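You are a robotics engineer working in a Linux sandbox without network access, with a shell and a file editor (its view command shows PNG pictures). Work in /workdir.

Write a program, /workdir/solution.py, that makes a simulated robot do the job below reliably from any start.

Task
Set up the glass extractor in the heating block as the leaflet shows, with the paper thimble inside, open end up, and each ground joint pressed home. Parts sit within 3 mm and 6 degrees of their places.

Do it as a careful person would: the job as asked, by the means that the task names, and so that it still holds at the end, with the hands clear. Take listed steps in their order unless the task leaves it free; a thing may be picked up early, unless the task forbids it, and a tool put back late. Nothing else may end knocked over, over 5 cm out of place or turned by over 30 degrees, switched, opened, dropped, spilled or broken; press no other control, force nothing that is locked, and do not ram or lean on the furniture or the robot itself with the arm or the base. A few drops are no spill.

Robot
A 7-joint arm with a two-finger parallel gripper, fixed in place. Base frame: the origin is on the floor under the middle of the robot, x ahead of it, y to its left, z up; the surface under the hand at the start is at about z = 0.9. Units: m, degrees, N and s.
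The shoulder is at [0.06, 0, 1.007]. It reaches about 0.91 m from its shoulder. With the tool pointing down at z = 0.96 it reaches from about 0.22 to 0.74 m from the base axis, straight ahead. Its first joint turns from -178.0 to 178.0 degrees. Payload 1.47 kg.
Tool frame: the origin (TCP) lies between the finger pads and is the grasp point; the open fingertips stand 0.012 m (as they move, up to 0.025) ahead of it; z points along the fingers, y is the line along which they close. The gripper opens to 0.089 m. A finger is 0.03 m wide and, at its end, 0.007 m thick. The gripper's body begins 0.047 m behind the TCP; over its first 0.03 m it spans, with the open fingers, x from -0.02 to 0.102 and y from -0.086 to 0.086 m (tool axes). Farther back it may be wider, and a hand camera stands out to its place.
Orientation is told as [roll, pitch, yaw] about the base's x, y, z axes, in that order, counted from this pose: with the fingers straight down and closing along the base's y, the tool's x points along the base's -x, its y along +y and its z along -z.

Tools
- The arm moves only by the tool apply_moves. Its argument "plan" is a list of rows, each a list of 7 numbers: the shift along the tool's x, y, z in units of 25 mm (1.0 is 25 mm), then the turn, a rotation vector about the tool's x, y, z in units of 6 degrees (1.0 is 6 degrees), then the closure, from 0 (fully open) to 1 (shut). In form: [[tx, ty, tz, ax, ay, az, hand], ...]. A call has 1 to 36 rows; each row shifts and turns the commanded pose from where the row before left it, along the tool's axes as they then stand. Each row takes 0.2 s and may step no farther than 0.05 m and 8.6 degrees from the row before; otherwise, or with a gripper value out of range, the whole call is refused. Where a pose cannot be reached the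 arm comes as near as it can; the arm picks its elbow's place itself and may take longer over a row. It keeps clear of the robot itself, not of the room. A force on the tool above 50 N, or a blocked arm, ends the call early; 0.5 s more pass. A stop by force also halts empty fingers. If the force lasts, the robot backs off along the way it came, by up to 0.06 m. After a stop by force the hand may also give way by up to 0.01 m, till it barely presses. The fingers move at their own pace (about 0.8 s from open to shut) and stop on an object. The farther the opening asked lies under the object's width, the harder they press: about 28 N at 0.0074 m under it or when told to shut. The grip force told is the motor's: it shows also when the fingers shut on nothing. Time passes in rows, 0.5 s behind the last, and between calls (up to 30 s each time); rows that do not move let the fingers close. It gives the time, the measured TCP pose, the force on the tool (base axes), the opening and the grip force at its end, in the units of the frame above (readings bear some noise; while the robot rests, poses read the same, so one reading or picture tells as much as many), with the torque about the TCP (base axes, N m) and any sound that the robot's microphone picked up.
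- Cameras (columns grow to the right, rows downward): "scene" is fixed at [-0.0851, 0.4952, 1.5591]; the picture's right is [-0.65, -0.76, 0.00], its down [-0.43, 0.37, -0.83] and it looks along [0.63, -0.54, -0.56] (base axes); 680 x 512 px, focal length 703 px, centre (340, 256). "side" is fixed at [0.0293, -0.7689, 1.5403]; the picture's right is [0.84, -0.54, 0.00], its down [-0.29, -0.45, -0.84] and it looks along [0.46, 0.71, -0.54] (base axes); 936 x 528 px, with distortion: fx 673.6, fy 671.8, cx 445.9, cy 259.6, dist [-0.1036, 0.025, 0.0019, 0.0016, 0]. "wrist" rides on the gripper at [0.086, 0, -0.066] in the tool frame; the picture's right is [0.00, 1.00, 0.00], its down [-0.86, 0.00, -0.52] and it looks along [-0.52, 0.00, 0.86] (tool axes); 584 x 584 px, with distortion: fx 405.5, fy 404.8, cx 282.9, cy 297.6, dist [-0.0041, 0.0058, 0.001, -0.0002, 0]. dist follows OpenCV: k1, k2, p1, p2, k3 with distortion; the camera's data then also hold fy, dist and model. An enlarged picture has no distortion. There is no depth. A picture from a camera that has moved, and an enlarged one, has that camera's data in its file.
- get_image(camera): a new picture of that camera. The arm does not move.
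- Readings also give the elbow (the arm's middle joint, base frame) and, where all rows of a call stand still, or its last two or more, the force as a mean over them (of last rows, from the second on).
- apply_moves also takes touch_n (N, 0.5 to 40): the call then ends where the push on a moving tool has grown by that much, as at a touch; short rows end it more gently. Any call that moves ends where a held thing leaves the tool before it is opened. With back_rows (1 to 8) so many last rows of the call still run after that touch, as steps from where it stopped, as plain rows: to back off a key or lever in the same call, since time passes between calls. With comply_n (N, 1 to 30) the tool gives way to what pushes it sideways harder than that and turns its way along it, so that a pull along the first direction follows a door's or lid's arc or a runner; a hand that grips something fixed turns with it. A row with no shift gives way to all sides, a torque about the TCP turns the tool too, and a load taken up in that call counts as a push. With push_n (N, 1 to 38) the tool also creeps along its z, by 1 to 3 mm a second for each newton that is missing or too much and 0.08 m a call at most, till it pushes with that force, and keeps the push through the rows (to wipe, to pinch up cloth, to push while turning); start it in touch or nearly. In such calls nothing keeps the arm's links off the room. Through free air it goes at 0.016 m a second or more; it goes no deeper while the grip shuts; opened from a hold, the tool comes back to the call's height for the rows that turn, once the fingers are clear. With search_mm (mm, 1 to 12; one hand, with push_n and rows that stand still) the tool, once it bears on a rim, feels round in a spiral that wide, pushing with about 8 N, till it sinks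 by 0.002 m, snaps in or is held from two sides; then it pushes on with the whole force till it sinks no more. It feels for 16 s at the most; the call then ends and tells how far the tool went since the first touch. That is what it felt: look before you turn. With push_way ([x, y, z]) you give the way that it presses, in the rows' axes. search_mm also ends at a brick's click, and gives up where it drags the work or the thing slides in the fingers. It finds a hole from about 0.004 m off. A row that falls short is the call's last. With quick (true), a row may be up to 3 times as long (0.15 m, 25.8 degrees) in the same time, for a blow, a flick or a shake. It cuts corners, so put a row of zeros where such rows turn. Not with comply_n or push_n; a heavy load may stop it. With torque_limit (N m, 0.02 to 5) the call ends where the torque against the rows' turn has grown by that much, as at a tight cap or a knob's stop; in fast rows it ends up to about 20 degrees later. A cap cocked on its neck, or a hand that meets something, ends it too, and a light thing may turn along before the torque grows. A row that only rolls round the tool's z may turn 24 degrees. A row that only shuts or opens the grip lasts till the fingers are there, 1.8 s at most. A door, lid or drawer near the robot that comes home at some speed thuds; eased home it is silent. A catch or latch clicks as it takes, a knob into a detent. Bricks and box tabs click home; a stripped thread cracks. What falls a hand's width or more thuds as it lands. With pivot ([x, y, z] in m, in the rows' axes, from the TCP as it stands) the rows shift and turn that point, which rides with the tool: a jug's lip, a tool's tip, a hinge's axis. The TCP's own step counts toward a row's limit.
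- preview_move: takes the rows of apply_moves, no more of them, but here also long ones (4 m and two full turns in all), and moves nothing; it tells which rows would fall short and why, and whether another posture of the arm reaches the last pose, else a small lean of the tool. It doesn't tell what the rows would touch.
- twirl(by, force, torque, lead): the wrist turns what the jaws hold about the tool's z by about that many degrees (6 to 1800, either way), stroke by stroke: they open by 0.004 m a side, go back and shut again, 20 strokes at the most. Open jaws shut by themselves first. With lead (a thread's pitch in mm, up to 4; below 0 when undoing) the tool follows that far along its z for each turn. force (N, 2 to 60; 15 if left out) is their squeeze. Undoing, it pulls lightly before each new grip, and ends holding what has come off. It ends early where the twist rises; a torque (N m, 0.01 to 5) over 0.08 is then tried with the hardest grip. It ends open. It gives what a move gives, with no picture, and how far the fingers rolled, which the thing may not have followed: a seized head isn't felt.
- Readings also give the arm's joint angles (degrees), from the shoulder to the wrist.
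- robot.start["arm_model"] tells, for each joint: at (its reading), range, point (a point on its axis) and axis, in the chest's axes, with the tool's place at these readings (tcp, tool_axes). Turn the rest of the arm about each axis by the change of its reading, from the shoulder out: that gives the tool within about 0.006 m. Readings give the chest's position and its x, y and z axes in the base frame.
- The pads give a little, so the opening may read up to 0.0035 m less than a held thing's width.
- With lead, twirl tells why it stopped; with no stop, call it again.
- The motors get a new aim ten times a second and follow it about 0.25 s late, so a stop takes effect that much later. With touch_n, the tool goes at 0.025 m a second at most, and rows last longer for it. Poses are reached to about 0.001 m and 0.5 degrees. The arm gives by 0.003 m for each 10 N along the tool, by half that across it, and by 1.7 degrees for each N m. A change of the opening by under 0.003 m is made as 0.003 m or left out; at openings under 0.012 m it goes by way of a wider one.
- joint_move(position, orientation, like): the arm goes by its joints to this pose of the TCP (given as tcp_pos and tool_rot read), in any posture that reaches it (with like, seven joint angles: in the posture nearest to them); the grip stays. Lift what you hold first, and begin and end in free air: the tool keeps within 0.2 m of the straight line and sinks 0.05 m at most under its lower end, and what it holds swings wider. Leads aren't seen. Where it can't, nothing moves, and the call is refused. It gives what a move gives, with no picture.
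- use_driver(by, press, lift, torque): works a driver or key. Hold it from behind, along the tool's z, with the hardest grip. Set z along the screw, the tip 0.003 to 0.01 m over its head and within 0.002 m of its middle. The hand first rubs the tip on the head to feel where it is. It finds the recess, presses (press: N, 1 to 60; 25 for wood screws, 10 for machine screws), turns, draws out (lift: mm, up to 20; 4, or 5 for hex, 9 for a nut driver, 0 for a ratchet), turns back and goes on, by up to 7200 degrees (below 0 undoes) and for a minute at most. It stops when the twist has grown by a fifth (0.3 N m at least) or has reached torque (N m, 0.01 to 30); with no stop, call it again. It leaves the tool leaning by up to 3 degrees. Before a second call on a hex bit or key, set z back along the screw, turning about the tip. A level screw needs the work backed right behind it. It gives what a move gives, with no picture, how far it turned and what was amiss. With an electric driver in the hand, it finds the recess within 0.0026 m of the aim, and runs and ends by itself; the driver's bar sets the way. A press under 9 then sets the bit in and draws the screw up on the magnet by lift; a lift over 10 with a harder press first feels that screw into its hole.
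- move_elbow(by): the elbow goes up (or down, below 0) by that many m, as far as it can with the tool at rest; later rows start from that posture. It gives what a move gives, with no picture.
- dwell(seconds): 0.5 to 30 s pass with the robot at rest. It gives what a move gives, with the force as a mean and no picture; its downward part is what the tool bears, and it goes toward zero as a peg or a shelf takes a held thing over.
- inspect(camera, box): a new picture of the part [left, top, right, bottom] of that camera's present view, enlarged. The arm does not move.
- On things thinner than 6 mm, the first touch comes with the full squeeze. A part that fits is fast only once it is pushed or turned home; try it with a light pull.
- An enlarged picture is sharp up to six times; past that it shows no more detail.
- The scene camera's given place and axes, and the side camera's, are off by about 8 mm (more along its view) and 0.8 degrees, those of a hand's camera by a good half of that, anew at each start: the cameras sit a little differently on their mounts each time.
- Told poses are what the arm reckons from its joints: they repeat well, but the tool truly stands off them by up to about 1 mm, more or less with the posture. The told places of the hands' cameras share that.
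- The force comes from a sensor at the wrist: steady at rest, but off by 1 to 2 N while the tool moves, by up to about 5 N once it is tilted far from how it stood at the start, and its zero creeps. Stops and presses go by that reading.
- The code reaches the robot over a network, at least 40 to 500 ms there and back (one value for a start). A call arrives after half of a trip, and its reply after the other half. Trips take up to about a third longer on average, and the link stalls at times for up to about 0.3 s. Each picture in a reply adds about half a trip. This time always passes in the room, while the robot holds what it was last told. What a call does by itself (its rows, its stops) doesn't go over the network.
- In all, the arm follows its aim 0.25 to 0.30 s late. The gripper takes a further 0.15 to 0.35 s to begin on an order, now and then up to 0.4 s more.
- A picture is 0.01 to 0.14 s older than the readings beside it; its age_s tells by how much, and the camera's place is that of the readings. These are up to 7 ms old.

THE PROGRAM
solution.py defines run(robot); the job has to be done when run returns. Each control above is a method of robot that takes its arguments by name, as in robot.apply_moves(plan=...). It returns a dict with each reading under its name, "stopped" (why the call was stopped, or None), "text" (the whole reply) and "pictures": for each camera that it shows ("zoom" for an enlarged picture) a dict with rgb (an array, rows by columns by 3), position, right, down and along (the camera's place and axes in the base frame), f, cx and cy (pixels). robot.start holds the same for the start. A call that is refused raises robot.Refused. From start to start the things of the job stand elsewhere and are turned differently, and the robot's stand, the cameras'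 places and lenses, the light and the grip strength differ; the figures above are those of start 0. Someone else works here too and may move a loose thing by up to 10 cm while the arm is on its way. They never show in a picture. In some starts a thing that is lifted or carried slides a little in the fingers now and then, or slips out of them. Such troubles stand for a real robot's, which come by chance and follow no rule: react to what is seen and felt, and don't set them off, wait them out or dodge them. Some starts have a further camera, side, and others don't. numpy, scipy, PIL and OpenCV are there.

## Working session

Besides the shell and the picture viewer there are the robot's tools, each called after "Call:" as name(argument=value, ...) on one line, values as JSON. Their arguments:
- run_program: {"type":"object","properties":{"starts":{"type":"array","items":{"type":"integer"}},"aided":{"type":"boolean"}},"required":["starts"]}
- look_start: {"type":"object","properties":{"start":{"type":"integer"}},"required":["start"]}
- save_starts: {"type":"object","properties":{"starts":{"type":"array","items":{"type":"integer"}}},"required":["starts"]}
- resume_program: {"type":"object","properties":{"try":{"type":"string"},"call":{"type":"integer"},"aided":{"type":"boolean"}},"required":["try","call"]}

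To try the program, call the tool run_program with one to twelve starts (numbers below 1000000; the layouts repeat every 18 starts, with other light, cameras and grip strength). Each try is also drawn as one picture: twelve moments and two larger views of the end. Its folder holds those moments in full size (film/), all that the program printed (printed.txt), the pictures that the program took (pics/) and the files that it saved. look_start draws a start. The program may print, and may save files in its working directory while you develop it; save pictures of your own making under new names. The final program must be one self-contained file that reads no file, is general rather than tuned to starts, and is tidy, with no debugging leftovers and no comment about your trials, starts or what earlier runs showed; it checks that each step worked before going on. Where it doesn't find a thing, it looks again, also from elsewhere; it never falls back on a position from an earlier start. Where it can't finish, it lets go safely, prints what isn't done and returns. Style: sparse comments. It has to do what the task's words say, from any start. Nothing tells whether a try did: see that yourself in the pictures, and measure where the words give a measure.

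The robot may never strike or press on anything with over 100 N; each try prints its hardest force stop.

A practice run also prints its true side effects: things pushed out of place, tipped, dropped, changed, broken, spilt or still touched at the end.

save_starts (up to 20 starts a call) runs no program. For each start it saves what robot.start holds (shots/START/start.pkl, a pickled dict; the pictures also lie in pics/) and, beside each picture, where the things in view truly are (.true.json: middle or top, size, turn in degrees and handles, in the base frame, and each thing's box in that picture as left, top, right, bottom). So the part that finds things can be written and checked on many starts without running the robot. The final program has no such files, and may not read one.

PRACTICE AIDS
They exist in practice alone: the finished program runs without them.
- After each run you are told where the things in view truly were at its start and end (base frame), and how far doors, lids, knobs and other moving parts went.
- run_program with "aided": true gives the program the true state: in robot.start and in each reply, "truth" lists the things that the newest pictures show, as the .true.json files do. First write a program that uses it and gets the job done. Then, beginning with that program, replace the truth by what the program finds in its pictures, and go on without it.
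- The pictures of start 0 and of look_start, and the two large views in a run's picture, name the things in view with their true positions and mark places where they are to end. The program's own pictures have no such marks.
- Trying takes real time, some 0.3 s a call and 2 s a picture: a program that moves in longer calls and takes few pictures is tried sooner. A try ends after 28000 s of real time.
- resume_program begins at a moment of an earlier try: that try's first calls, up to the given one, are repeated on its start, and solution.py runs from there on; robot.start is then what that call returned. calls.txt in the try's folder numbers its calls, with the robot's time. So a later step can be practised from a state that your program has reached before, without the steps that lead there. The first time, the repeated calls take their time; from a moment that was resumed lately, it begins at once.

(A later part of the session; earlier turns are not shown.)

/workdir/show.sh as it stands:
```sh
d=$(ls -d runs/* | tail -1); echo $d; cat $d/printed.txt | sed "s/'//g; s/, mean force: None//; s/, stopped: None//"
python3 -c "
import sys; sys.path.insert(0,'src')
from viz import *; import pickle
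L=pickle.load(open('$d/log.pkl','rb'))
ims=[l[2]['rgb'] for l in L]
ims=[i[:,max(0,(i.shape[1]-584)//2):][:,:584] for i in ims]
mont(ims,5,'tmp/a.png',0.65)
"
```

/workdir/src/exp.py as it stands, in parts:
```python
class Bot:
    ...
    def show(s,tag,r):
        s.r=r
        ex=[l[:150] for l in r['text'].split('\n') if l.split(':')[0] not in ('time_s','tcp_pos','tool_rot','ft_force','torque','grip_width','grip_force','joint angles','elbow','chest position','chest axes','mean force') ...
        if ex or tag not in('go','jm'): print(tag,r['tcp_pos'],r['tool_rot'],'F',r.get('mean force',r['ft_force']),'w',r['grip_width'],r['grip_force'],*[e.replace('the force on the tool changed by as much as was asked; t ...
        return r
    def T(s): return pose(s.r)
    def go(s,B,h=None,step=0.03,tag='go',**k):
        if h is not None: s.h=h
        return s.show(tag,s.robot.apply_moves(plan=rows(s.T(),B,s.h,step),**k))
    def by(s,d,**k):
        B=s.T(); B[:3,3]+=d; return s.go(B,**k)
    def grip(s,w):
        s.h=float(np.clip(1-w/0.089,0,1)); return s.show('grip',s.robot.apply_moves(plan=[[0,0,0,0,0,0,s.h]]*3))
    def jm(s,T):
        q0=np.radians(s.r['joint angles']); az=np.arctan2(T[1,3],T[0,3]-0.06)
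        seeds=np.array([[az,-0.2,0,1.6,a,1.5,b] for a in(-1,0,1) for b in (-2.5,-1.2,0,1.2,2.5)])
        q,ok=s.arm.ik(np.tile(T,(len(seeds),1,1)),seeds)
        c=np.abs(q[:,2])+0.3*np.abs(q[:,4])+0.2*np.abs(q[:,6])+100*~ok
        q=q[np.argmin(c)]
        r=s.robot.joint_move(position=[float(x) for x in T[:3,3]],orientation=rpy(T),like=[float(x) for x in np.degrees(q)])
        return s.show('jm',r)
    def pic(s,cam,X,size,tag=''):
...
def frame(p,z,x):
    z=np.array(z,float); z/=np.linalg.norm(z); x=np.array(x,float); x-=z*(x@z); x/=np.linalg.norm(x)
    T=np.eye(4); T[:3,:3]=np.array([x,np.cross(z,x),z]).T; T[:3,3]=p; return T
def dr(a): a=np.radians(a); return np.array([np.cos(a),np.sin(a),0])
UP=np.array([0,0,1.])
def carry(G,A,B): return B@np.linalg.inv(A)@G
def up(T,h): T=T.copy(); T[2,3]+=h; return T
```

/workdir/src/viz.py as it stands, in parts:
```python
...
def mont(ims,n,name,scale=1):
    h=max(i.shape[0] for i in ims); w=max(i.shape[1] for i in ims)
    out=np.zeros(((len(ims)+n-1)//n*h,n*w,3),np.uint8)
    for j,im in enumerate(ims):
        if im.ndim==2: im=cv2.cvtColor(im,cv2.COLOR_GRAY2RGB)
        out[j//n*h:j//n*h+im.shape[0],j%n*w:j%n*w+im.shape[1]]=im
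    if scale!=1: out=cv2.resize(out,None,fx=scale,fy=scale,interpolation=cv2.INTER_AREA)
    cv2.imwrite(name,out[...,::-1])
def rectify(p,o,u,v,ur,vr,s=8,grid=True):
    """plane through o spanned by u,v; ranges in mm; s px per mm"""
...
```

```bash
cd /workdir; sed -i 's/mont(ims,4,.tmp.a.png.,0.8)/mont(ims,5,"'"'"'tmp\/a.png'"'"'",0.65)/; s/"'"'"'tmp\/a.png'"'"'"/'"'"'tmp\/a.png'"'"'/' show.sh; bash show.sh | grep -v -e leaflet -e holder -e paper
```

```text
runs/007_start8
grip [0.4621, 0.275, 0.9866] [-0.2, 0.0, -80.0] F [0.23, -0.02, 0.22] w 0.0309 25.5
go [0.5094, 0.1293, 1.0008] [0.3, -0.1, -80.0] F [0.1, -0.1, 0.3] w 0.0309 26.4 stopped in row 11: TOUCHs line, as far 
grip [0.5094, 0.1292, 1.0008] [0.3, -0.1, -80.0] F [0.14, -0.07, 0.05] w 0.0597 0.1
grip [0.4309, -0.1396, 1.0835] [0.3, 45.1, -102.6] F [0.53, 0.37, -0.36] w 0.0624 0.1
grip [0.4322, -0.1401, 0.935] [0.0, 45.3, -103.2] F [0.34, 0.15, -0.33] w 0.0408 26.8
    extractor body [0.447, -0.086, 0.918] -13.0 89 [0.883, 0.952]
dwell [0.4317, -0.1393, 1.0549] [0.2, 44.9, -102.7] F [0.18, 0.34, -0.81] w 0.0408 26.3
    extractor body [0.446, -0.085, 1.037] -13.0 89 [1.002, 1.072]
yaw 355
    extractor body [0.556, -0.066, 1.004] -5.0 1 [0.943, 1.064]
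go [0.5461, -0.0516, 1.0519] [0.0, -45.0, -64.1] F [0.2, -0.2, 0.3] w 0.0408 26.8 stopped in row 13: TOUCHs line, as far 
    extractor body [0.556, -0.067, 0.996] -5.0 2 [0.935, 1.056]
grip [0.5461, -0.0516, 1.052] [0.0, -45.0, -64.1] F [0.16, 0.08, -0.06] w 0.0597 0.0
    extractor body [0.57, 0.006, 0.941] -14.0 114 [0.887, 0.995]
grip [0.5509, -0.0662, 1.0333] [0.0, -0.2, 175.1] F [-0.21, 0.0, 0.01] w 0.0 22.3
    extractor body [0.57, 0.006, 0.941] -14.0 114 [0.887, 0.995]
    extractor body [0.57, 0.006, 0.941] -14.0 114 [0.887, 0.995]
    heating block [0.509, 0.129, 0.923] 94.0 0 [0.9, 0.946]
    extraction flask [0.509, 0.129, 0.956] 128.0 0 [0.914, 0.999]
    extractor body [0.57, 0.006, 0.941] -14.0 114 [0.887, 0.995]
push 4 [0.5093, 0.1288, 1.0821] [-0.1, 0.1, -86.2] F [0.4, -0.01, -0.23] w 0.0 22.1
push 8 [0.5096, 0.1289, 1.0642] [-0.1, 0.1, -86.2] F [0.64, 0.28, -0.32] w 0.0 22.3
push 12 [0.5094, 0.1288, 1.0385] [-0.2, 0.1, -86.2] F [0.74, 0.16, -0.23] w 0.0 22.4
push 16 [0.5102, 0.1288, 1.0233] [0.6, 0.2, -86.2] F [-1.1, -0.64, 6.51] w 0.0 21.4
push 20 [0.5103, 0.1288, 1.0232] [0.7, 0.2, -86.2] F [-4.91, -2.32, 19.41] w 0.0 20.8
push 25 [0.5103, 0.1288, 1.0232] [0.8, 0.2, -86.2] F [-6.7, -2.84, 24.06] w 0.0 20.7
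    heating block [0.509, 0.129, 0.923] 94.0 0 [0.9, 0.946]
    extraction flask [0.51, 0.129, 0.956] 128.0 0 [0.914, 0.999]
    extractor body [0.57, 0.006, 0.941] -14.0 114 [0.887, 0.995]
grip [0.5111, 0.1294, 1.0225] [0.7, 0.1, -86.2] F [0.58, 0.19, 0.64] w 0.06 0.1
    heating block [0.509, 0.129, 0.923] 94.0 0 [0.9, 0.946]
    extraction flask [0.51, 0.129, 0.956] 126.0 0 [0.914, 0.999]
    extractor body [0.57, 0.006, 0.941] -14.0 114 [0.887, 0.995]
```

View /workdir/tmp/a.png

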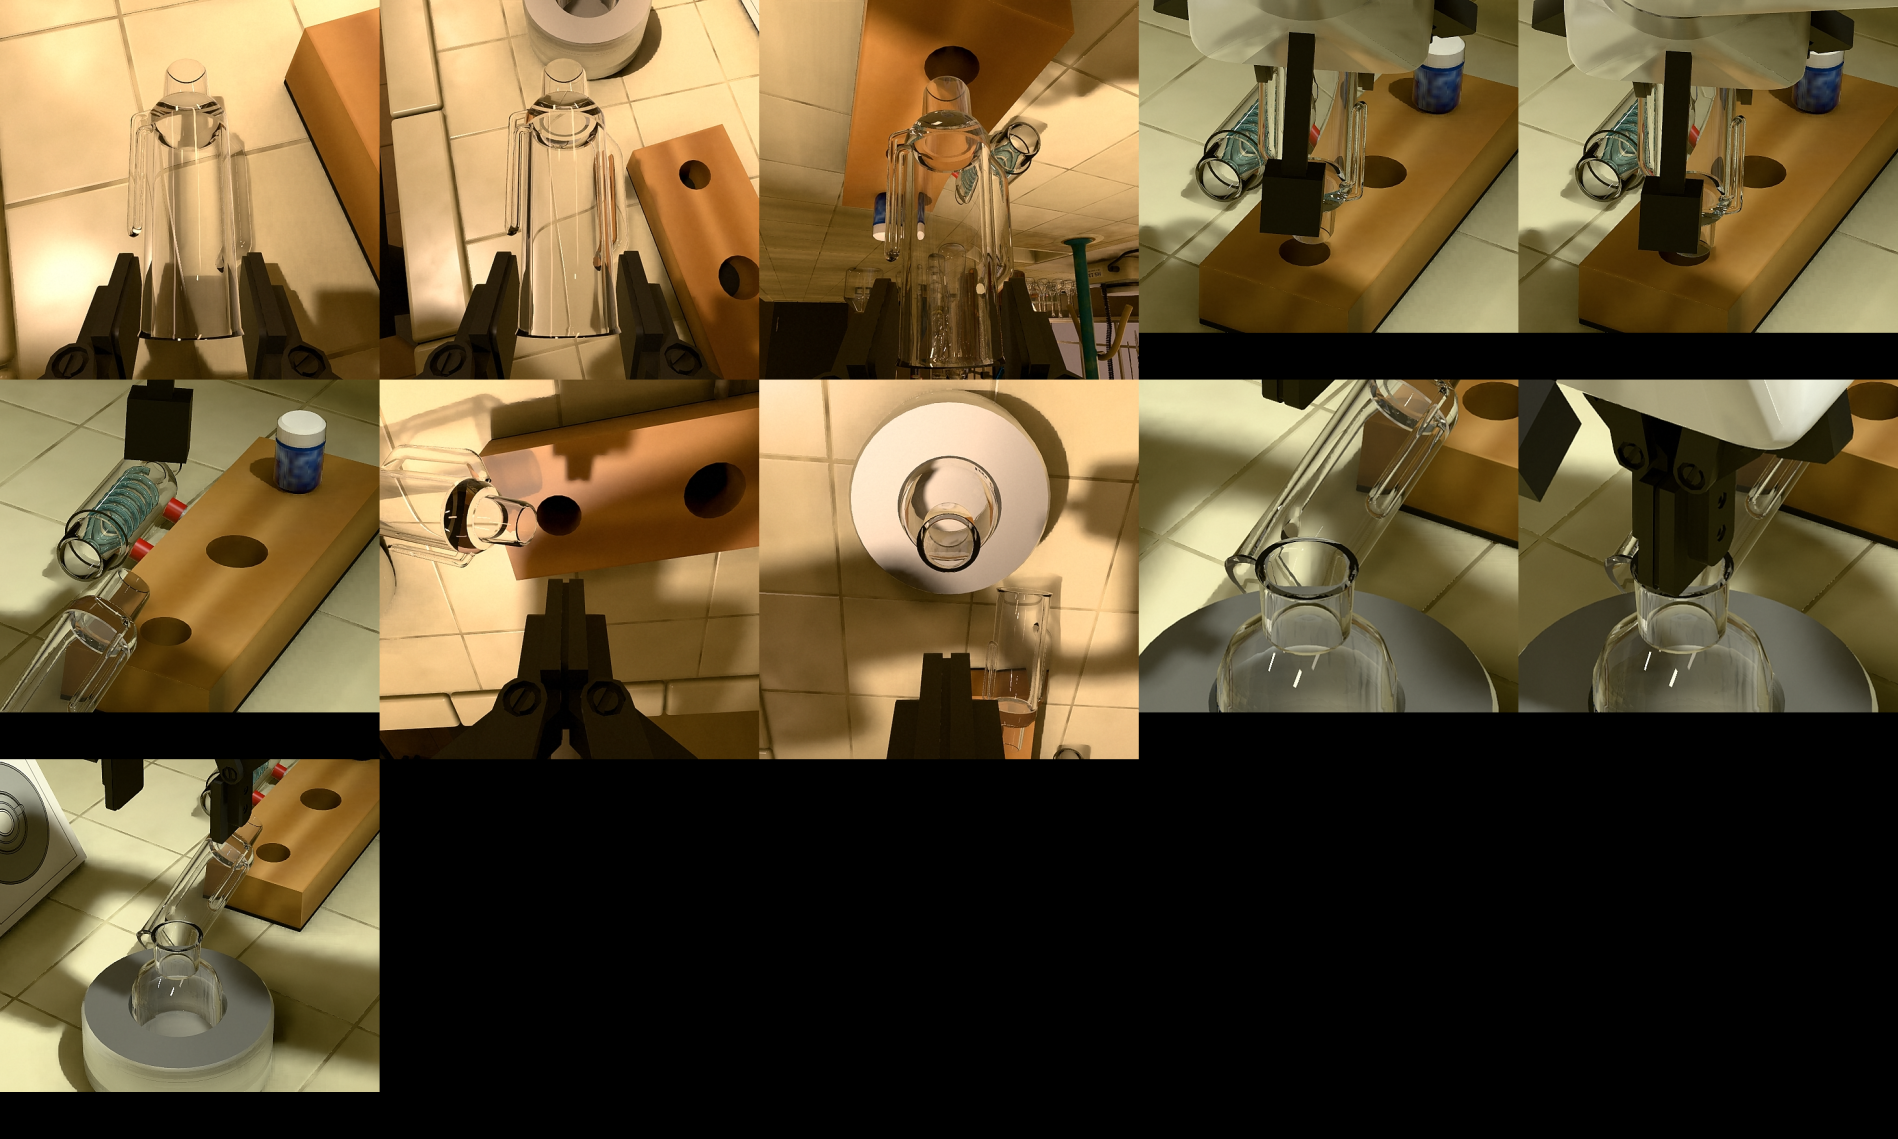

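```bash
cd /workdir; python3 -c "
import sys; sys.path.insert(0,'src')
from viz import *; import pickle
L=pickle.load(open('runs/004_start0/log.pkl','rb'))
def d(a): a=np.radians(a); return np.array([np.cos(a),np.sin(a),0])
Z=np.array([0,0,1.])
a=rectify(L[10][2],[0.536,-0.297,0.936],d(-101),d(-191),(-130,130),(-50,50),6)
b=rectify(L[16][2],[0.454,0.128,0.9],d(0),-Z,(-40,40),(-100,20),6)
c=rectify(L[19][2],[0.341,0.145,0.9],d(0),-Z,(-25,25),(-100,20),6)
e=rectify(L[9][2],[0.521,-0.375,0.921],d(-100),-Z,(-25,25),(-100,20),6)
f=rectify(L[13][2],[0.454,0.128,0.985],d(0),d(-90),(-40,40),(-60,60),6)
mont([a,np.hstack([b,c,e,f])],1,'tmp/a.png')
"
```

```text
(no output)
```

View /workdir/tmp/a.png

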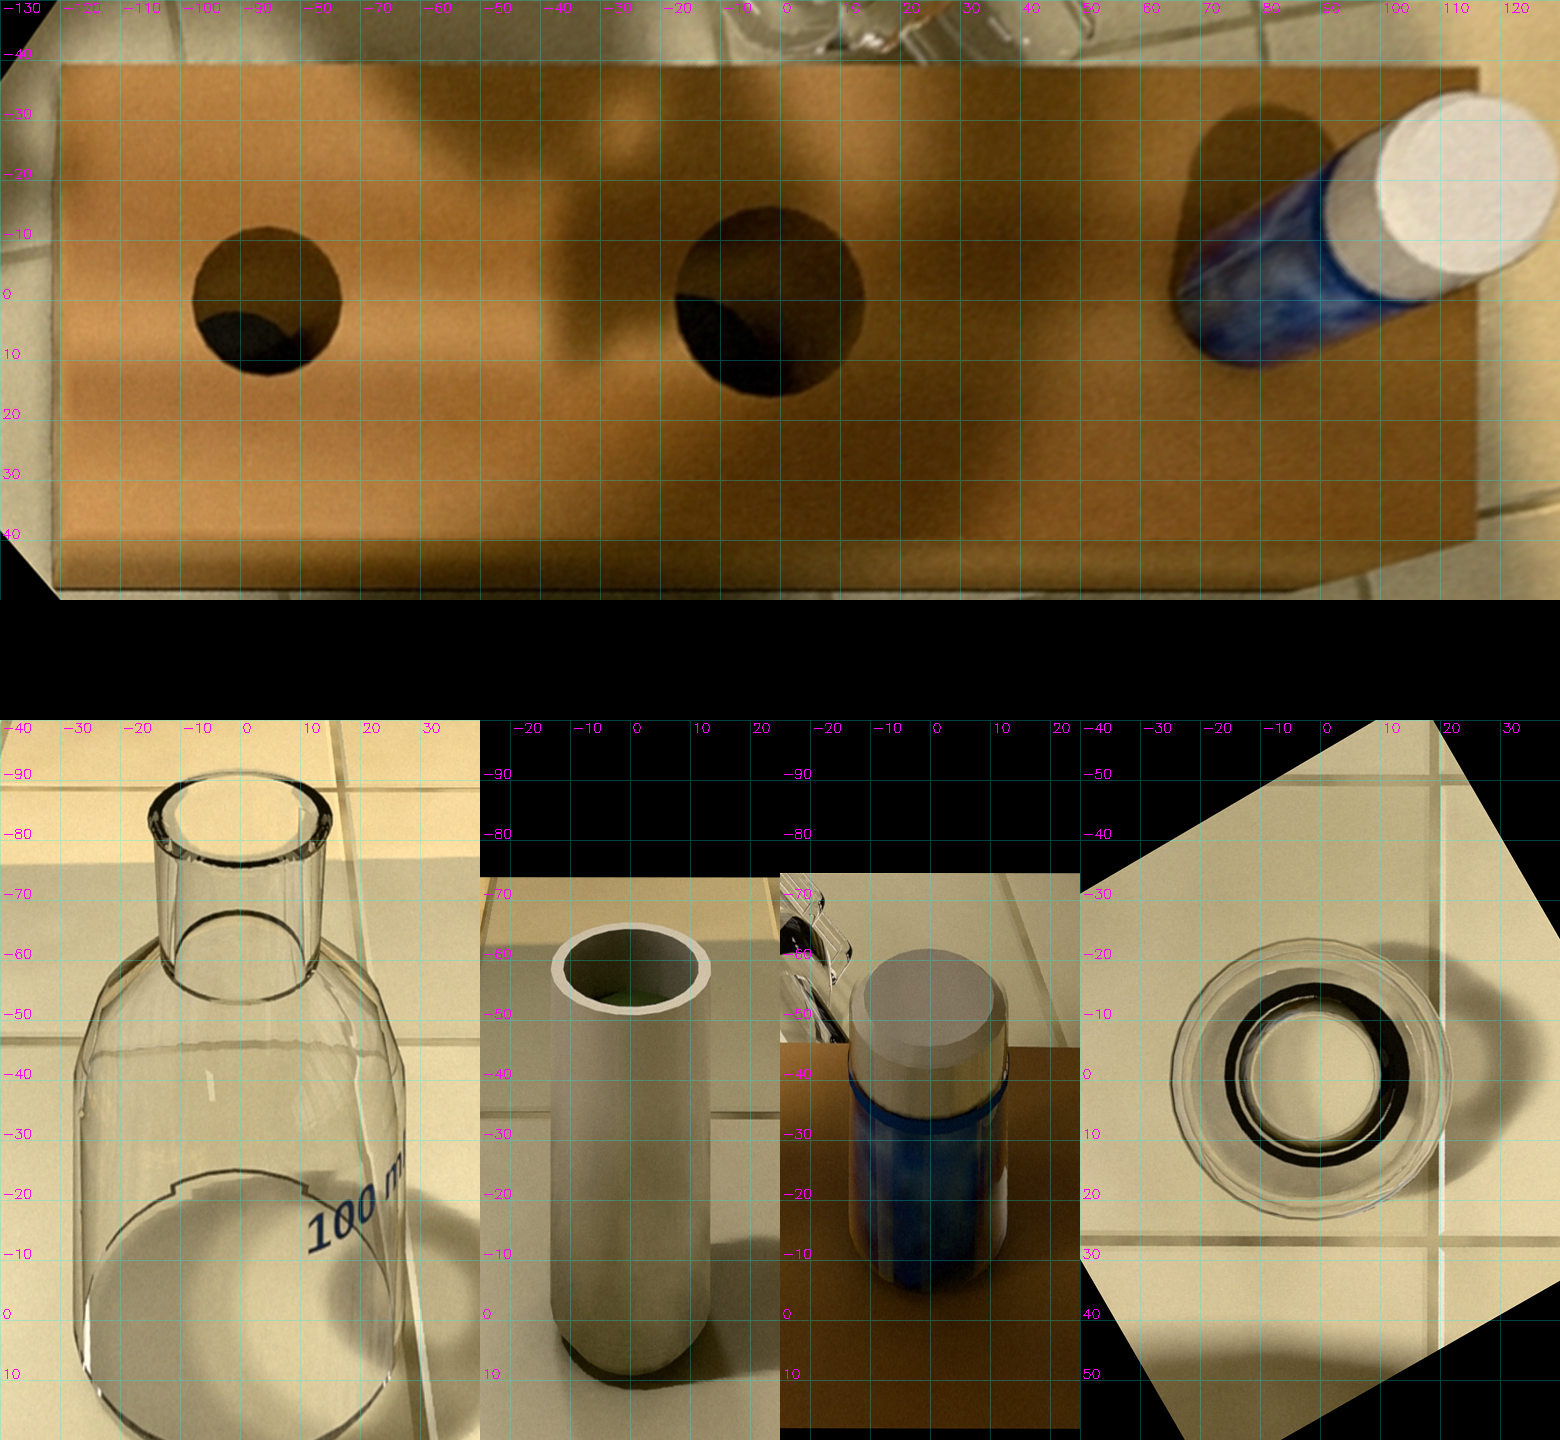

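```bash
cd /workdir
cat src/base.py src/kin.py src/exp.py > solution.py; cat >> solution.py <<'E'
START=8
def run(robot):
    b=Bot(robot)
    B=np.array([0.509,0.129,0.914])
    b.jm(frame([0.462,0.275,1.15],-UP,dr(100)))
    b.go(frame([0.462,0.275,0.987],-UP,dr(100)),h=0.4)
    b.grip(0.02); b.by([0,0,0.07])
    b.go(frame(B+[0,0,0.143],-UP,dr(100)))
    b.by([0,0,-0.05]); b.by([0,0,-0.015],step=0.001,touch_n=3); b.grip(0.06); b.by([0,0,0.14])
    ax=dr(-103); c=np.array([0.4436,-0.0852,0.919])
    P=frame(c-0.06*ax,ax,dr(-13)*np.cos(np.radians(31))-UP*np.sin(np.radians(31)))
    G=frame(c+ax*(0.049+0.0064)+UP*0.0150,-(ax+UP),UP)
    b.jm(up(G,0.15)); b.grip(0.062); b.go(up(G,0.04)); b.go(G,step=0.004,touch_n=5)
    b.grip(0.0); G=b.T()
    b.by([0,0,0.12]); a=355
    H=frame([0.5516,-0.0613,0.914],UP,dr(a))
    GH=carry(G,P,H)
    b.jm(up(GH,0.1)); b.go(up(GH,0.03))
    b.go(up(GH,-0.005),step=0.001,touch_n=5); b.pic('side',H[:3,3]+[0,0,0.07],0.16,'body')
    b.grip(0.06); b.go(up(GH,0.1)); b.pic('scene',H[:3,3]+[0,0,0.07],0.16,'body')
    G=frame(H[:3,3]+UP*0.116,-UP,dr(a))
    b.jm(up(G,0.08)); b.go(G); b.grip(0); b.pic('wrist',H[:3,3]+[0,0,0.07],0.16,'body')
    S=frame(B+UP*0.063,UP,dr(94)); GS=carry(G,H,S)
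    b.by([0,0,0.14]); b.jm(up(GS,0.07)); b.go(up(GS,0.03)); b.pic('wrist',S[:3,3]+[0,0,0.05],0.16,'body')
    print('nominal',GS[:3,3])
    b.go(up(GS,-0.005),step=0.001,touch_n=3); b.pic('scene',S[:3,3]+[0,0,0.03],0.1,'body')
    for f in (4,8,12,16,20,25):
        b.show('push %d'%f,robot.apply_moves(plan=[[0,0,0,0,0,0,1]]*5,push_n=f))
    b.pic('scene',S[:3,3]+[0,0,0.03],0.1,'body')
    b.grip(0.06); b.by([0,0,0.1]); b.pic('scene',S[:3,3]+[0,0,0.03],0.2,'body')
    # thimble
    G=frame([0.54,0.317,0.974],-UP,dr(100))
    b.jm(up(G,0.2)); b.go(G,h=0.5); b.grip(0.023); b.by([0,0,0.22]); b.show('dwell',robot.dwell(seconds=1))
    b.go(frame(B+[0,0,0.28],-UP,dr(100))); b.pic('wrist',B+[0,0,0.2],0.15,'thimble')
    b.go(frame(B+[0,0,0.183+0.025+0.002],-UP,dr(100)),step=0.003,touch_n=3); b.pic('scene',B+[0,0,0.15],0.15,'thimble')
    b.grip(0.04); b.by([0,0,0.06]); b.pic('scene',B+[0,0,0.15],0.15,'thimble')
    # condenser
    ax=dr(-82); c=np.array([0.6455,-0.1754,0.919])
    P=frame(c-0.0595*ax,ax,np.cross(dr(-172)*np.cos(.37)-UP*np.sin(.37),ax))
    G=frame(c+ax*(0.005)+UP*0.0150,-(ax+UP),UP)
    b.jm(up(G,0.2)); b.grip(0.05); b.go(up(G,0.04)); b.go(G,step=0.002,touch_n=5); b.pic('wrist',c,0.16,'cond')
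    b.grip(0.0); G=b.T(); b.by([0,0,0.14]); b.show('dwell',robot.dwell(seconds=1)); b.pic('wrist',c+[0,0,0.14],0.16,'cond')
    pickle.dump((G,P),open('gp.pkl','wb'))
E
```

```text
(no output)
```

Call:
run_program(starts=[8], aided=true)

```text
start 8: the program crashed; ended at 105 s after 55 calls; force stops 0; side effects: none; picture: runs/008_start8/film.png
truly, at the start (base frame, m): heating block middle [0.509, 0.129, 0.923], turned 94.0 degrees; extraction flask middle [0.462, 0.275, 0.942], turned 127.0 degrees; paper thimble middle [0.54, 0.317, 0.93], turned -2.0 degrees; extractor body middle [0.447, -0.086, 0.918], turned -13.0 degrees; coil condenser middle [0.634, -0.177, 0.915], turned -172.0 degrees; drying tube middle [0.566, -0.226, 0.948], turned -85.0 degrees; glassware holder middle [0.559, -0.146, 0.918], turned -85.0 degrees
truly, at the end (base frame, m): heating block middle [0.509, 0.129, 0.923], turned 94.0 degrees; extraction flask middle [0.41, 0.208, 0.942], turned 127.0 degrees; paper thimble middle [0.509, 0.132, 0.944], turned -15.0 degrees; extractor body middle [0.624, -0.038, 0.94], turned -103.0 degrees; coil condenser middle [0.634, -0.177, 0.915], turned -172.0 degrees; drying tube middle [0.566, -0.226, 0.948], turned -85.0 degrees; leaflet middle [0.77, 0.202, 1.033], turned -86.0 degrees; glassware holder middle [0.559, -0.146, 0.918], turned -85.0 degrees
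, 1.1695] [-0.4, 0.1, 175.4] F [-0.2, 0.3, -0.4] w 0.0297 0.5 stopped in row 5: the held thing left the tool; the commanded pose is now the measured one
    extractor body [0.624, -0.038, 0.94] -103.0 113 [0.883, 0.997]
nominal [0.509 0.129 1.093]
    extractor body [0.624, -0.038, 0.94] -103.0 113 [0.883, 0.997]
push 4 [0.5101, 0.1289, 1.0788] [0.1, 0.0, -85.7] F [0.42, -0.01, -0.05] w 0.0 21.9
push 8 [0.5096, 0.1299, 1.0618] [0.0, 0.0, -85.7] F [0.61, 0.24, -0.27] w 0.0 22.0
push 12 [0.5097, 0.1291, 1.0363] [0.0, 0.0, -85.7] F [0.71, 0.1, -0.16] w 0.0 21.9
push 16 [0.5095, 0.1294, 1.0062] [0.0, 0.0, -85.7] F [0.72, 0.15, -0.29] w 0.0 22.0
push 20 [0.5096, 0.1293, 0.9762] [0.0, 0.0, -85.7] F [0.56, 0.2, -0.23] w 0.0 21.6
push 25 [0.5096, 0.1292, 0.9462] [0.0, 0.0, -85.7] F [0.59, 0.26, -0.13] w 0.0 21.9
    extractor body [0.624, -0.038, 0.94] -103.0 113 [0.883, 0.997]
grip [0.5095, 0.1291, 0.9483] [0.1, 0.2, -85.8] F [0.34, -0.95, 0.53] w 0.0573 0.1
    extractor body [0.624, -0.038, 0.94] -103.0 113 [0.883, 0.997]
grip [0.5396, 0.3153, 0.974] [-0.1, -0.4, -80.1] F [0.5, -0.03, -0.28] w 0.0264 17.6
go [0.5388, 0.314, 1.1772] [0.0, -0.3, -80.0] F [0.5, 0.0, -0.5] w 0.0264 17.4 out of reach, approached as far as the arm can: row 8 (row 8: the arm is stretched; short by 0.017 m and 0.0 degrees)
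dwell [0.539, 0.3141, 1.1774] [0.1, -0.2, -80.1] F [0.56, 0.07, -0.49] w 0.0264 17.8
    paper thimble [0.509, 0.131, 1.15] -2.0 2 [1.12, 1.181]
    paper thimble [0.509, 0.132, 1.081] -2.0 2 [1.05, 1.111]
grip [0.5093, 0.1295, 1.1243] [-0.1, 0.2, -80.1] F [0.32, 0.2, -0.18] w 0.0396 0.1 heard: thud
    paper thimble [0.509, 0.132, 0.944] -15.0 0 [0.914, 0.974]
Traceback (most recent call last):
  File "solution.py", line 162, in run
    b.jm(up(G,0.2)); b.grip(0.05); b.go(up(G,0.04)); b.go(G,step=0.002,touch_n=5); b.pic('wrist',c,0.16,'cond')
    ~~~~^^^^^^^^^^^
  File "solution.py", line 101, in jm
    r=s.robot.joint_move(position=[float(x) for x in T[:3,3]],orientation=rpy(T),like=[float(x) for x in np.degrees(q)])
Refused: it found no way there; nothing moved
```

```bash
cd /workdir; bash show.sh
```

```text
runs/008_start8
grip [0.4621, 0.275, 0.9866] [-0.2, 0.0, -80.0] F [0.19, -0.03, 0.1] w 0.0201 0.2
grip [0.5086, 0.1288, 0.9928] [0.1, 0.1, -80.0] F [0.2, -0.07, -0.25] w 0.06 0.1
grip [0.4318, -0.1391, 1.0843] [-0.4, 44.9, -103.4] F [0.48, 0.19, 0.0] w 0.0627 0.1
grip [0.4315, -0.1391, 0.9354] [-0.1, 44.8, -102.9] F [0.05, 0.13, 0.3] w 0.0405 26.2
go [0.5452, -0.0472, 1.0297] [-0.2, -45.2, -63.8] F [0.2, 0.1, 0.7] w 0.0405 27.4 stopped in row 35: TOUCHs line, as far 
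    extractor body [0.555, -0.062, 0.974] -6.0 1 [0.914, 1.035]
grip [0.5452, -0.0472, 1.0297] [-0.2, -45.3, -63.8] F [0.11, 0.19, 0.28] w 0.0597 0.1
    extractor body [0.556, -0.063, 0.974] -6.0 0 [0.914, 1.034]
grip [0.5512, -0.061, 1.03] [0.0, 0.0, 175.4] F [0.55, 0.23, 0.21] w 0.0405 26.9
    extractor body [0.556, -0.061, 0.974] -6.0 0 [0.914, 1.034]
go [0.5516, -0.0615, 1.1695] [-0.4, 0.1, 175.4] F [-0.2, 0.3, -0.4] w 0.0297 0.5 stopped in row 5: the held thing left the tool; the commanded pose is now the measured one
    extractor body [0.624, -0.038, 0.94] -103.0 113 [0.883, 0.997]
nominal [0.509 0.129 1.093]
    extractor body [0.624, -0.038, 0.94] -103.0 113 [0.883, 0.997]
push 4 [0.5101, 0.1289, 1.0788] [0.1, 0.0, -85.7] F [0.42, -0.01, -0.05] w 0.0 21.9
push 8 [0.5096, 0.1299, 1.0618] [0.0, 0.0, -85.7] F [0.61, 0.24, -0.27] w 0.0 22.0
push 12 [0.5097, 0.1291, 1.0363] [0.0, 0.0, -85.7] F [0.71, 0.1, -0.16] w 0.0 21.9
push 16 [0.5095, 0.1294, 1.0062] [0.0, 0.0, -85.7] F [0.72, 0.15, -0.29] w 0.0 22.0
push 20 [0.5096, 0.1293, 0.9762] [0.0, 0.0, -85.7] F [0.56, 0.2, -0.23] w 0.0 21.6
push 25 [0.5096, 0.1292, 0.9462] [0.0, 0.0, -85.7] F [0.59, 0.26, -0.13] w 0.0 21.9
    extractor body [0.624, -0.038, 0.94] -103.0 113 [0.883, 0.997]
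grip [0.5095, 0.1291, 0.9483] [0.1, 0.2, -85.8] F [0.34, -0.95, 0.53] w 0.0573 0.1
    extractor body [0.624, -0.038, 0.94] -103.0 113 [0.883, 0.997]
grip [0.5396, 0.3153, 0.974] [-0.1, -0.4, -80.1] F [0.5, -0.03, -0.28] w 0.0264 17.6
go [0.5388, 0.314, 1.1772] [0.0, -0.3, -80.0] F [0.5, 0.0, -0.5] w 0.0264 17.4 out of reach, approached as far as the arm can: row 8 (row 8: the arm is stretched; short by 0.017 m and 0.0 degrees)
dwell [0.539, 0.3141, 1.1774] [0.1, -0.2, -80.1] F [0.56, 0.07, -0.49] w 0.0264 17.8
    paper thimble [0.509, 0.131, 1.15] -2.0 2 [1.12, 1.181]
    paper thimble [0.509, 0.132, 1.081] -2.0 2 [1.05, 1.111]
grip [0.5093, 0.1295, 1.1243] [-0.1, 0.2, -80.1] F [0.32, 0.2, -0.18] w 0.0396 0.1 heard: thud
    paper thimble [0.509, 0.132, 0.944] -15.0 0 [0.914, 0.974]
Traceback (most recent call last):
  File "solution.py", line 162, in run
    b.jm(up(G,0.2)); b.grip(0.05); b.go(up(G,0.04)); b.go(G,step=0.002,touch_n=5); b.pic(wrist,c,0.16,cond)
    ~~~~^^^^^^^^^^^
  File "solution.py", line 101, in jm
    r=s.robot.joint_move(position=[float(x) for x in T[:3,3]],orientation=rpy(T),like=[float(x) for x in np.degrees(q)])
Refused: it found no way there; nothing moved
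```

View /workdir/tmp/a.png

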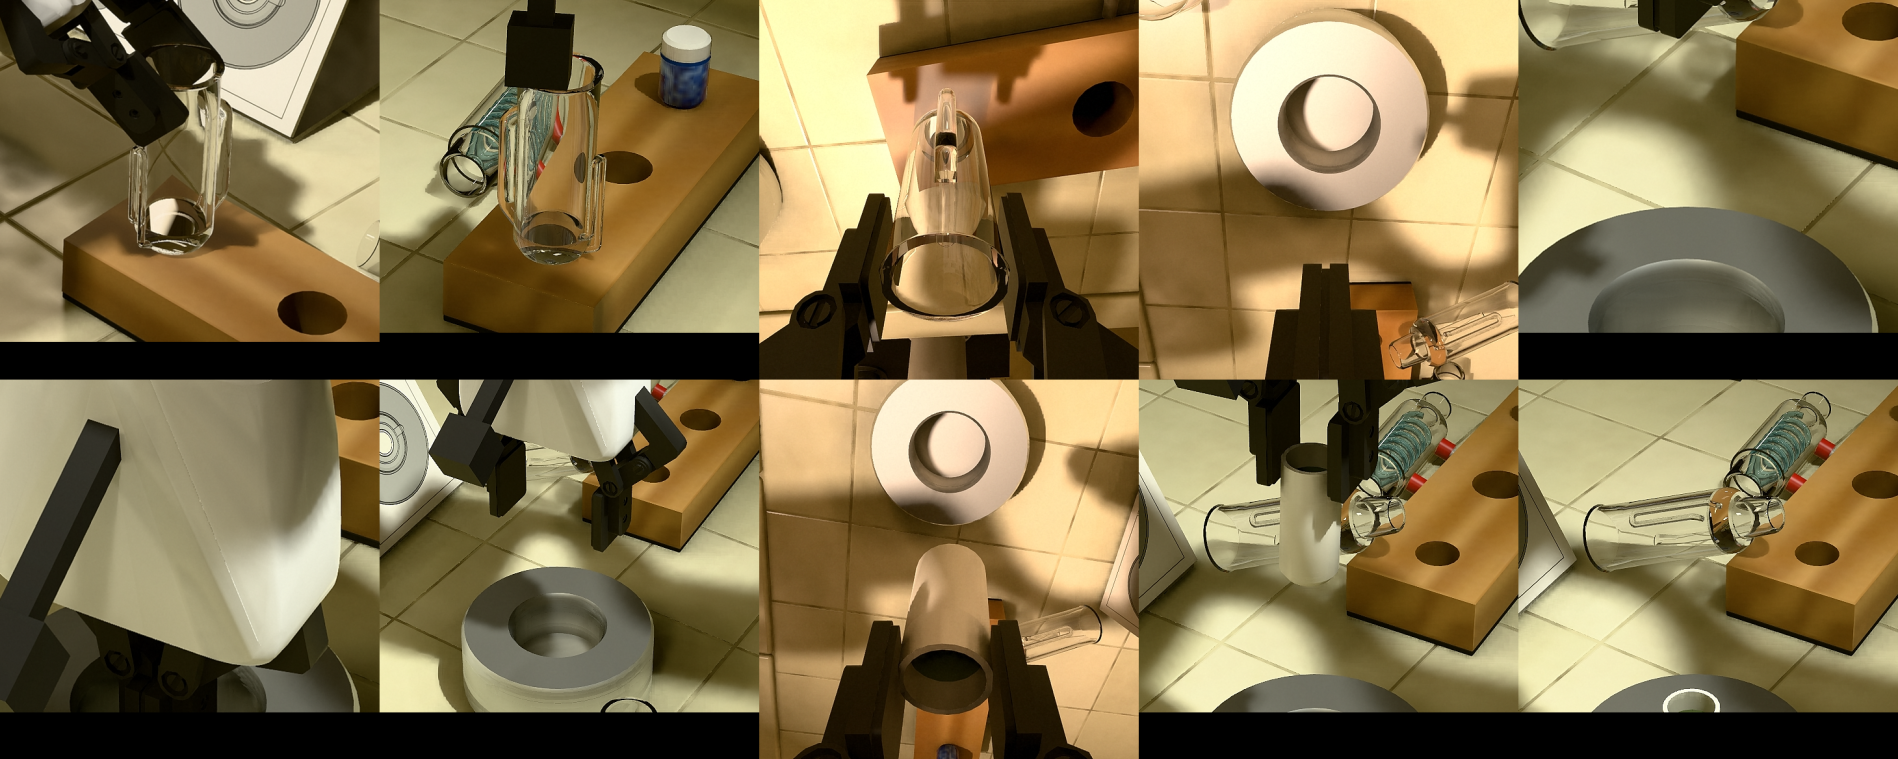

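```bash
cd /workdir
python3 - <<'E'
s=open('solution.py').read()
a=s.index("    G=frame(c+ax*(0.005)")
s=s[:a]+'''    al=np.radians(12); z=-(ax*np.sin(al)+UP*np.cos(al))
    G=frame(c+ax*(0.001)+UP*0.0130,z,ax)
    b.jm(up(G,0.17)); b.grip(0.05); b.go(up(G,0.04)); b.go(G,step=0.002,touch_n=5); b.pic('wrist',c,0.16,'cond')
    b.grip(0.0); G=b.T(); b.by([0,0,0.17]); b.show('dwell',robot.dwell(seconds=1)); b.pic('wrist',c+[0,0,0.17],0.16,'cond')
    for a in range(0,360,5):
        S=frame(B+UP*0.161,UP,dr(a)); z=carry(G,P,S)[:3,2]
        if z[:2]@dr(50)[:2]>0.975: break
    GS=carry(G,P,S); print('nominal',GS[:3,3],a)
    b.jm(up(GS,0.1)); b.go(up(GS,0.03)); b.pic('scene',S[:3,3]+[0,0,0.03],0.15,'cond')
    b.go(up(GS,-0.005),step=0.001,touch_n=3); b.pic('scene',S[:3,3]+[0,0,0.03],0.15,'cond')
    way=[float(x) for x in GS[:3,:3].T@-UP]
    for f in (4,8,12,16,20,25):
        b.show('push %d'%f,robot.apply_moves(plan=[[0,0,0,0,0,0,1]]*5,push_n=f,push_way=way))
    b.grip(0.06); b.by(-GS[:3,2]*0.08); b.by([0,0,0.1]); b.pic('scene',S[:3,3]+[0,0,0.0],0.3,'cond')
    G=frame([0.566,-0.226,0.976],-UP,dr(100))
    b.jm(up(G,0.2)); b.go(G,h=0.4); b.grip(0); b.by([0,0,0.1]); b.show('dwell',robot.dwell(seconds=1))
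    GS=frame(B+UP*(0.161+0.119-0.015+0.055),-UP,dr(100))
    b.jm(frame([0.45,-0.1,1.29],-UP,dr(100))); b.go(up(GS,0.025));b.pic('wrist',GS[:3,3]-[0,0,0.03],0.1,'tube')
    print('nominal',GS[:3,3])
    b.go(up(GS,-0.005),step=0.001,touch_n=3); b.pic('scene',GS[:3,3]-[0,0,0.03],0.15,'tube')
    for f in (4,8,12,16,20,25):
        b.show('push %d'%f,robot.apply_moves(plan=[[0,0,0,0,0,0,1]]*5,push_n=f))
    b.grip(0.06); b.by([-0.08,0,0.02]); b.pic('scene',S[:3,3]+[0,0,0.03],0.35,'tube')
'''
s=s.replace("b.by([0,0,0.22])","b.by([0,0,0.1]); b.by([-0.05,-0.08,0.12])")
s=s.replace("b.go(up(GH,-0.005),step=0.001,touch_n=5); b.pic('side',H[:3,3]+[0,0,0.07],0.16,'body')","b.go(up(GH,-0.005),step=0.001,touch_n=5)").replace("; b.pic('scene',H[:3,3]+[0,0,0.07],0.16,'body')","").replace("b.grip(0); b.pic('wrist',H[:3,3]+[0,0,0.07],0.16,'body')","b.grip(0)")
open('solution.py','w').write(s)
E
```

```text
(no output)
```

Call:
run_program(starts=[8,26], aided=true)

```text
start 8: the program crashed; ended at 56 s after 28 calls; force stops 0; side effects: sox body is still touched; picture: runs/009_start8/film.png
truly, at the start (base frame, m): heating block middle [0.509, 0.129, 0.923], turned 94.0 degrees; extraction flask middle [0.462, 0.275, 0.942], turned 127.0 degrees; paper thimble middle [0.54, 0.317, 0.93], turned -2.0 degrees; extractor body middle [0.447, -0.086, 0.918], turned -13.0 degrees; coil condenser middle [0.634, -0.177, 0.915], turned -172.0 degrees; drying tube middle [0.566, -0.226, 0.948], turned -85.0 degrees; glassware holder middle [0.559, -0.146, 0.918], turned -85.0 degrees
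truly, at the end (base frame, m): heating block middle [0.509, 0.129, 0.923], turned 94.0 degrees; extraction flask middle [0.509, 0.129, 0.956], turned 128.0 degrees; paper thimble middle [0.54, 0.317, 0.93], turned -2.0 degrees; extractor body middle [0.508, 0.132, 1.067], turned 93.0 degrees; coil condenser middle [0.634, -0.177, 0.915], turned -172.0 degrees; drying tube middle [0.566, -0.226, 0.948], turned -85.0 degrees; leaflet middle [0.77, 0.202, 1.033], turned -86.0 degrees; glassware holder middle [0.559, -0.146, 0.918], turned -85.0 degrees
grip [0.4621, 0.275, 0.9866] [-0.2, 0.0, -80.0] F [0.23, -0.02, 0.22] w 0.0309 25.5
go [0.5094, 0.1293, 1.0008] [0.3, -0.1, -80.0] F [0.1, -0.1, 0.3] w 0.0309 26.4 stopped in row 11: TOUCH's line, as far 
grip [0.5094, 0.1292, 1.0008] [0.3, -0.1, -80.0] F [0.14, -0.07, 0.05] w 0.0597 0.1
grip [0.4309, -0.1396, 1.0835] [0.3, 45.1, -102.6] F [0.53, 0.37, -0.36] w 0.0624 0.1
grip [0.4322, -0.1401, 0.935] [0.0, 45.3, -103.2] F [0.34, 0.15, -0.33] w 0.0408 26.8
go [0.5457, -0.0463, 1.0306] [0.4, -44.7, -64.4] F [0.7, -0.1, 0.6] w 0.0408 26.3 stopped in row 34: TOUCH's line, as far 
grip [0.5457, -0.0463, 1.0306] [0.4, -44.7, -64.4] F [0.54, -0.02, 0.2] w 0.0597 0.0
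grip [0.5516, -0.0614, 1.0298] [0.0, 0.2, 175.0] F [0.22, 0.23, -0.07] w 0.0405 27.0
    extractor body [0.508, 0.132, 1.068] 93.0 0 [1.008, 1.128]
nominal [0.509 0.129 1.093]
Traceback (most recent call last):
  File "solution.py", line 147, in run
    b.go(up(GS,-0.005),step=0.001,touch_n=3); b.pic('scene',S[:3,3]+[0,0,0.03],0.1,'body')
    ~~~~^^^^^^^^^^^^^^^^^^^^^^^^^^^^^^^^^^^^
  File "solution.py", line 90, in go
    return s.show(tag,s.robot.apply_moves(plan=rows(s.T(),B,s.h,step),**k))
                      ~~~~~~~~~~~~~~~~~~~^^^^^^^^^^^^^^^^^^^^^^^^^^^^^^^^^
Refused: the rows must be a list of 1 to 36 entries

start 26: the program crashed; ended at 97 s after 53 calls; force stops 0; side effects: none; picture: runs/009_start26/film.png
truly, at the start (base frame, m): heating block middle [0.509, 0.129, 0.923], turned 94.0 degrees; extraction flask middle [0.462, 0.275, 0.942], turned 127.0 degrees; paper thimble middle [0.54, 0.317, 0.93], turned -2.0 degrees; extractor body middle [0.447, -0.086, 0.918], turned -13.0 degrees; coil condenser middle [0.634, -0.177, 0.915], turned -172.0 degrees; drying tube middle [0.566, -0.226, 0.948], turned -85.0 degrees; glassware holder middle [0.559, -0.146, 0.918], turned -85.0 degrees
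truly, at the end (base frame, m): heating block middle [0.509, 0.129, 0.923], turned 94.0 degrees; extraction flask middle [0.51, 0.129, 0.956], turned 128.0 degrees; paper thimble middle [0.509, 0.129, 1.041], turned -10.0 degrees; extractor body middle [0.51, 0.133, 1.037], turned 94.0 degrees; coil condenser middle [0.634, -0.177, 0.915], turned -172.0 degrees; drying tube middle [0.566, -0.226, 0.948], turned -85.0 degrees; leaflet middle [0.77, 0.202, 1.033], turned -86.0 degrees; glassware holder middle [0.559, -0.146, 0.918], turned -85.0 degrees
0.0403 27.0 stopped in row 35: TOUCH's line, as far 
grip [0.545, -0.0479, 1.0298] [-0.8, -45.2, -63.2] F [-0.09, 2.57, 0.9] w 0.0595 0.1
grip [0.5511, -0.0617, 1.0299] [0.0, 0.0, 175.0] F [0.03, 0.08, 0.75] w 0.0403 27.5
    extractor body [0.509, 0.133, 1.067] 94.0 1 [1.007, 1.128]
nominal [0.509 0.129 1.093]
go [0.5099, 0.1292, 1.0936] [0.0, -0.2, -86.1] F [0.1, -0.2, 0.6] w 0.0403 27.3 stopped in row 33: TOUCH's line, as far 
    extractor body [0.51, 0.133, 1.038] 94.0 0 [0.978, 1.099]
push 4 [0.5098, 0.1292, 1.0935] [0.0, -0.1, -86.1] F [0.07, -0.27, 2.78] w 0.0403 27.8
push 8 [0.5099, 0.1292, 1.0934] [0.0, -0.1, -86.1] F [-0.32, -0.37, 6.21] w 0.0403 27.3
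push 12 [0.5102, 0.1293, 1.0932] [0.2, -0.1, -86.1] F [-1.02, -0.63, 10.44] w 0.0403 27.3
push 16 [0.51, 0.1291, 1.0932] [0.4, -0.1, -86.1] F [-1.41, -0.66, 14.4] w 0.0403 26.7
push 20 [0.5101, 0.129, 1.0922] [0.4, -0.1, -86.1] F [-2.2, -0.84, 17.8] w 0.0403 27.4 heard: snap
push 25 [0.5103, 0.129, 1.0921] [0.5, -0.1, -86.1] F [-3.02, -0.83, 22.69] w 0.0403 27.1
    extractor body [0.51, 0.133, 1.037] 94.0 0 [0.977, 1.097]
grip [0.5108, 0.1292, 1.0922] [0.5, 0.0, -86.1] F [-0.12, 0.22, 0.55] w 0.0595 0.1
    extractor body [0.51, 0.133, 1.037] 94.0 0 [0.977, 1.097]
grip [0.54, 0.317, 0.9737] [0.0, 0.0, -79.9] F [-0.32, 0.22, 0.46] w 0.0264 18.8
dwell [0.4893, 0.2369, 1.1936] [0.0, -0.1, -79.9] F [-0.03, 0.16, -0.3] w 0.0264 18.7
    paper thimble [0.509, 0.129, 1.15] -2.0 1 [1.12, 1.18]
    paper thimble [0.509, 0.129, 1.081] -2.0 1 [1.051, 1.111]
grip [0.5091, 0.1289, 1.1244] [-0.1, 0.1, -80.0] F [-0.29, 0.34, 0.2] w 0.0397 0.1
    paper thimble [0.509, 0.129, 1.041] -10.0 0 [1.011, 1.071]
Traceback (most recent call last):
  File "solution.py", line 163, in run
    b.jm(up(G,0.17)); b.grip(0.05); b.go(up(G,0.04)); b.go(G,step=0.002,touch_n=5); b.pic('wrist',c,0.16,'cond')
    ~~~~^^^^^^^^^^^^
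  File "solution.py", line 101, in jm
    r=s.robot.joint_move(position=[float(x) for x in T[:3,3]],orientation=rpy(T),like=[float(x) for x in np.degrees(q)])
Refused: it found no way there; nothing moved
```

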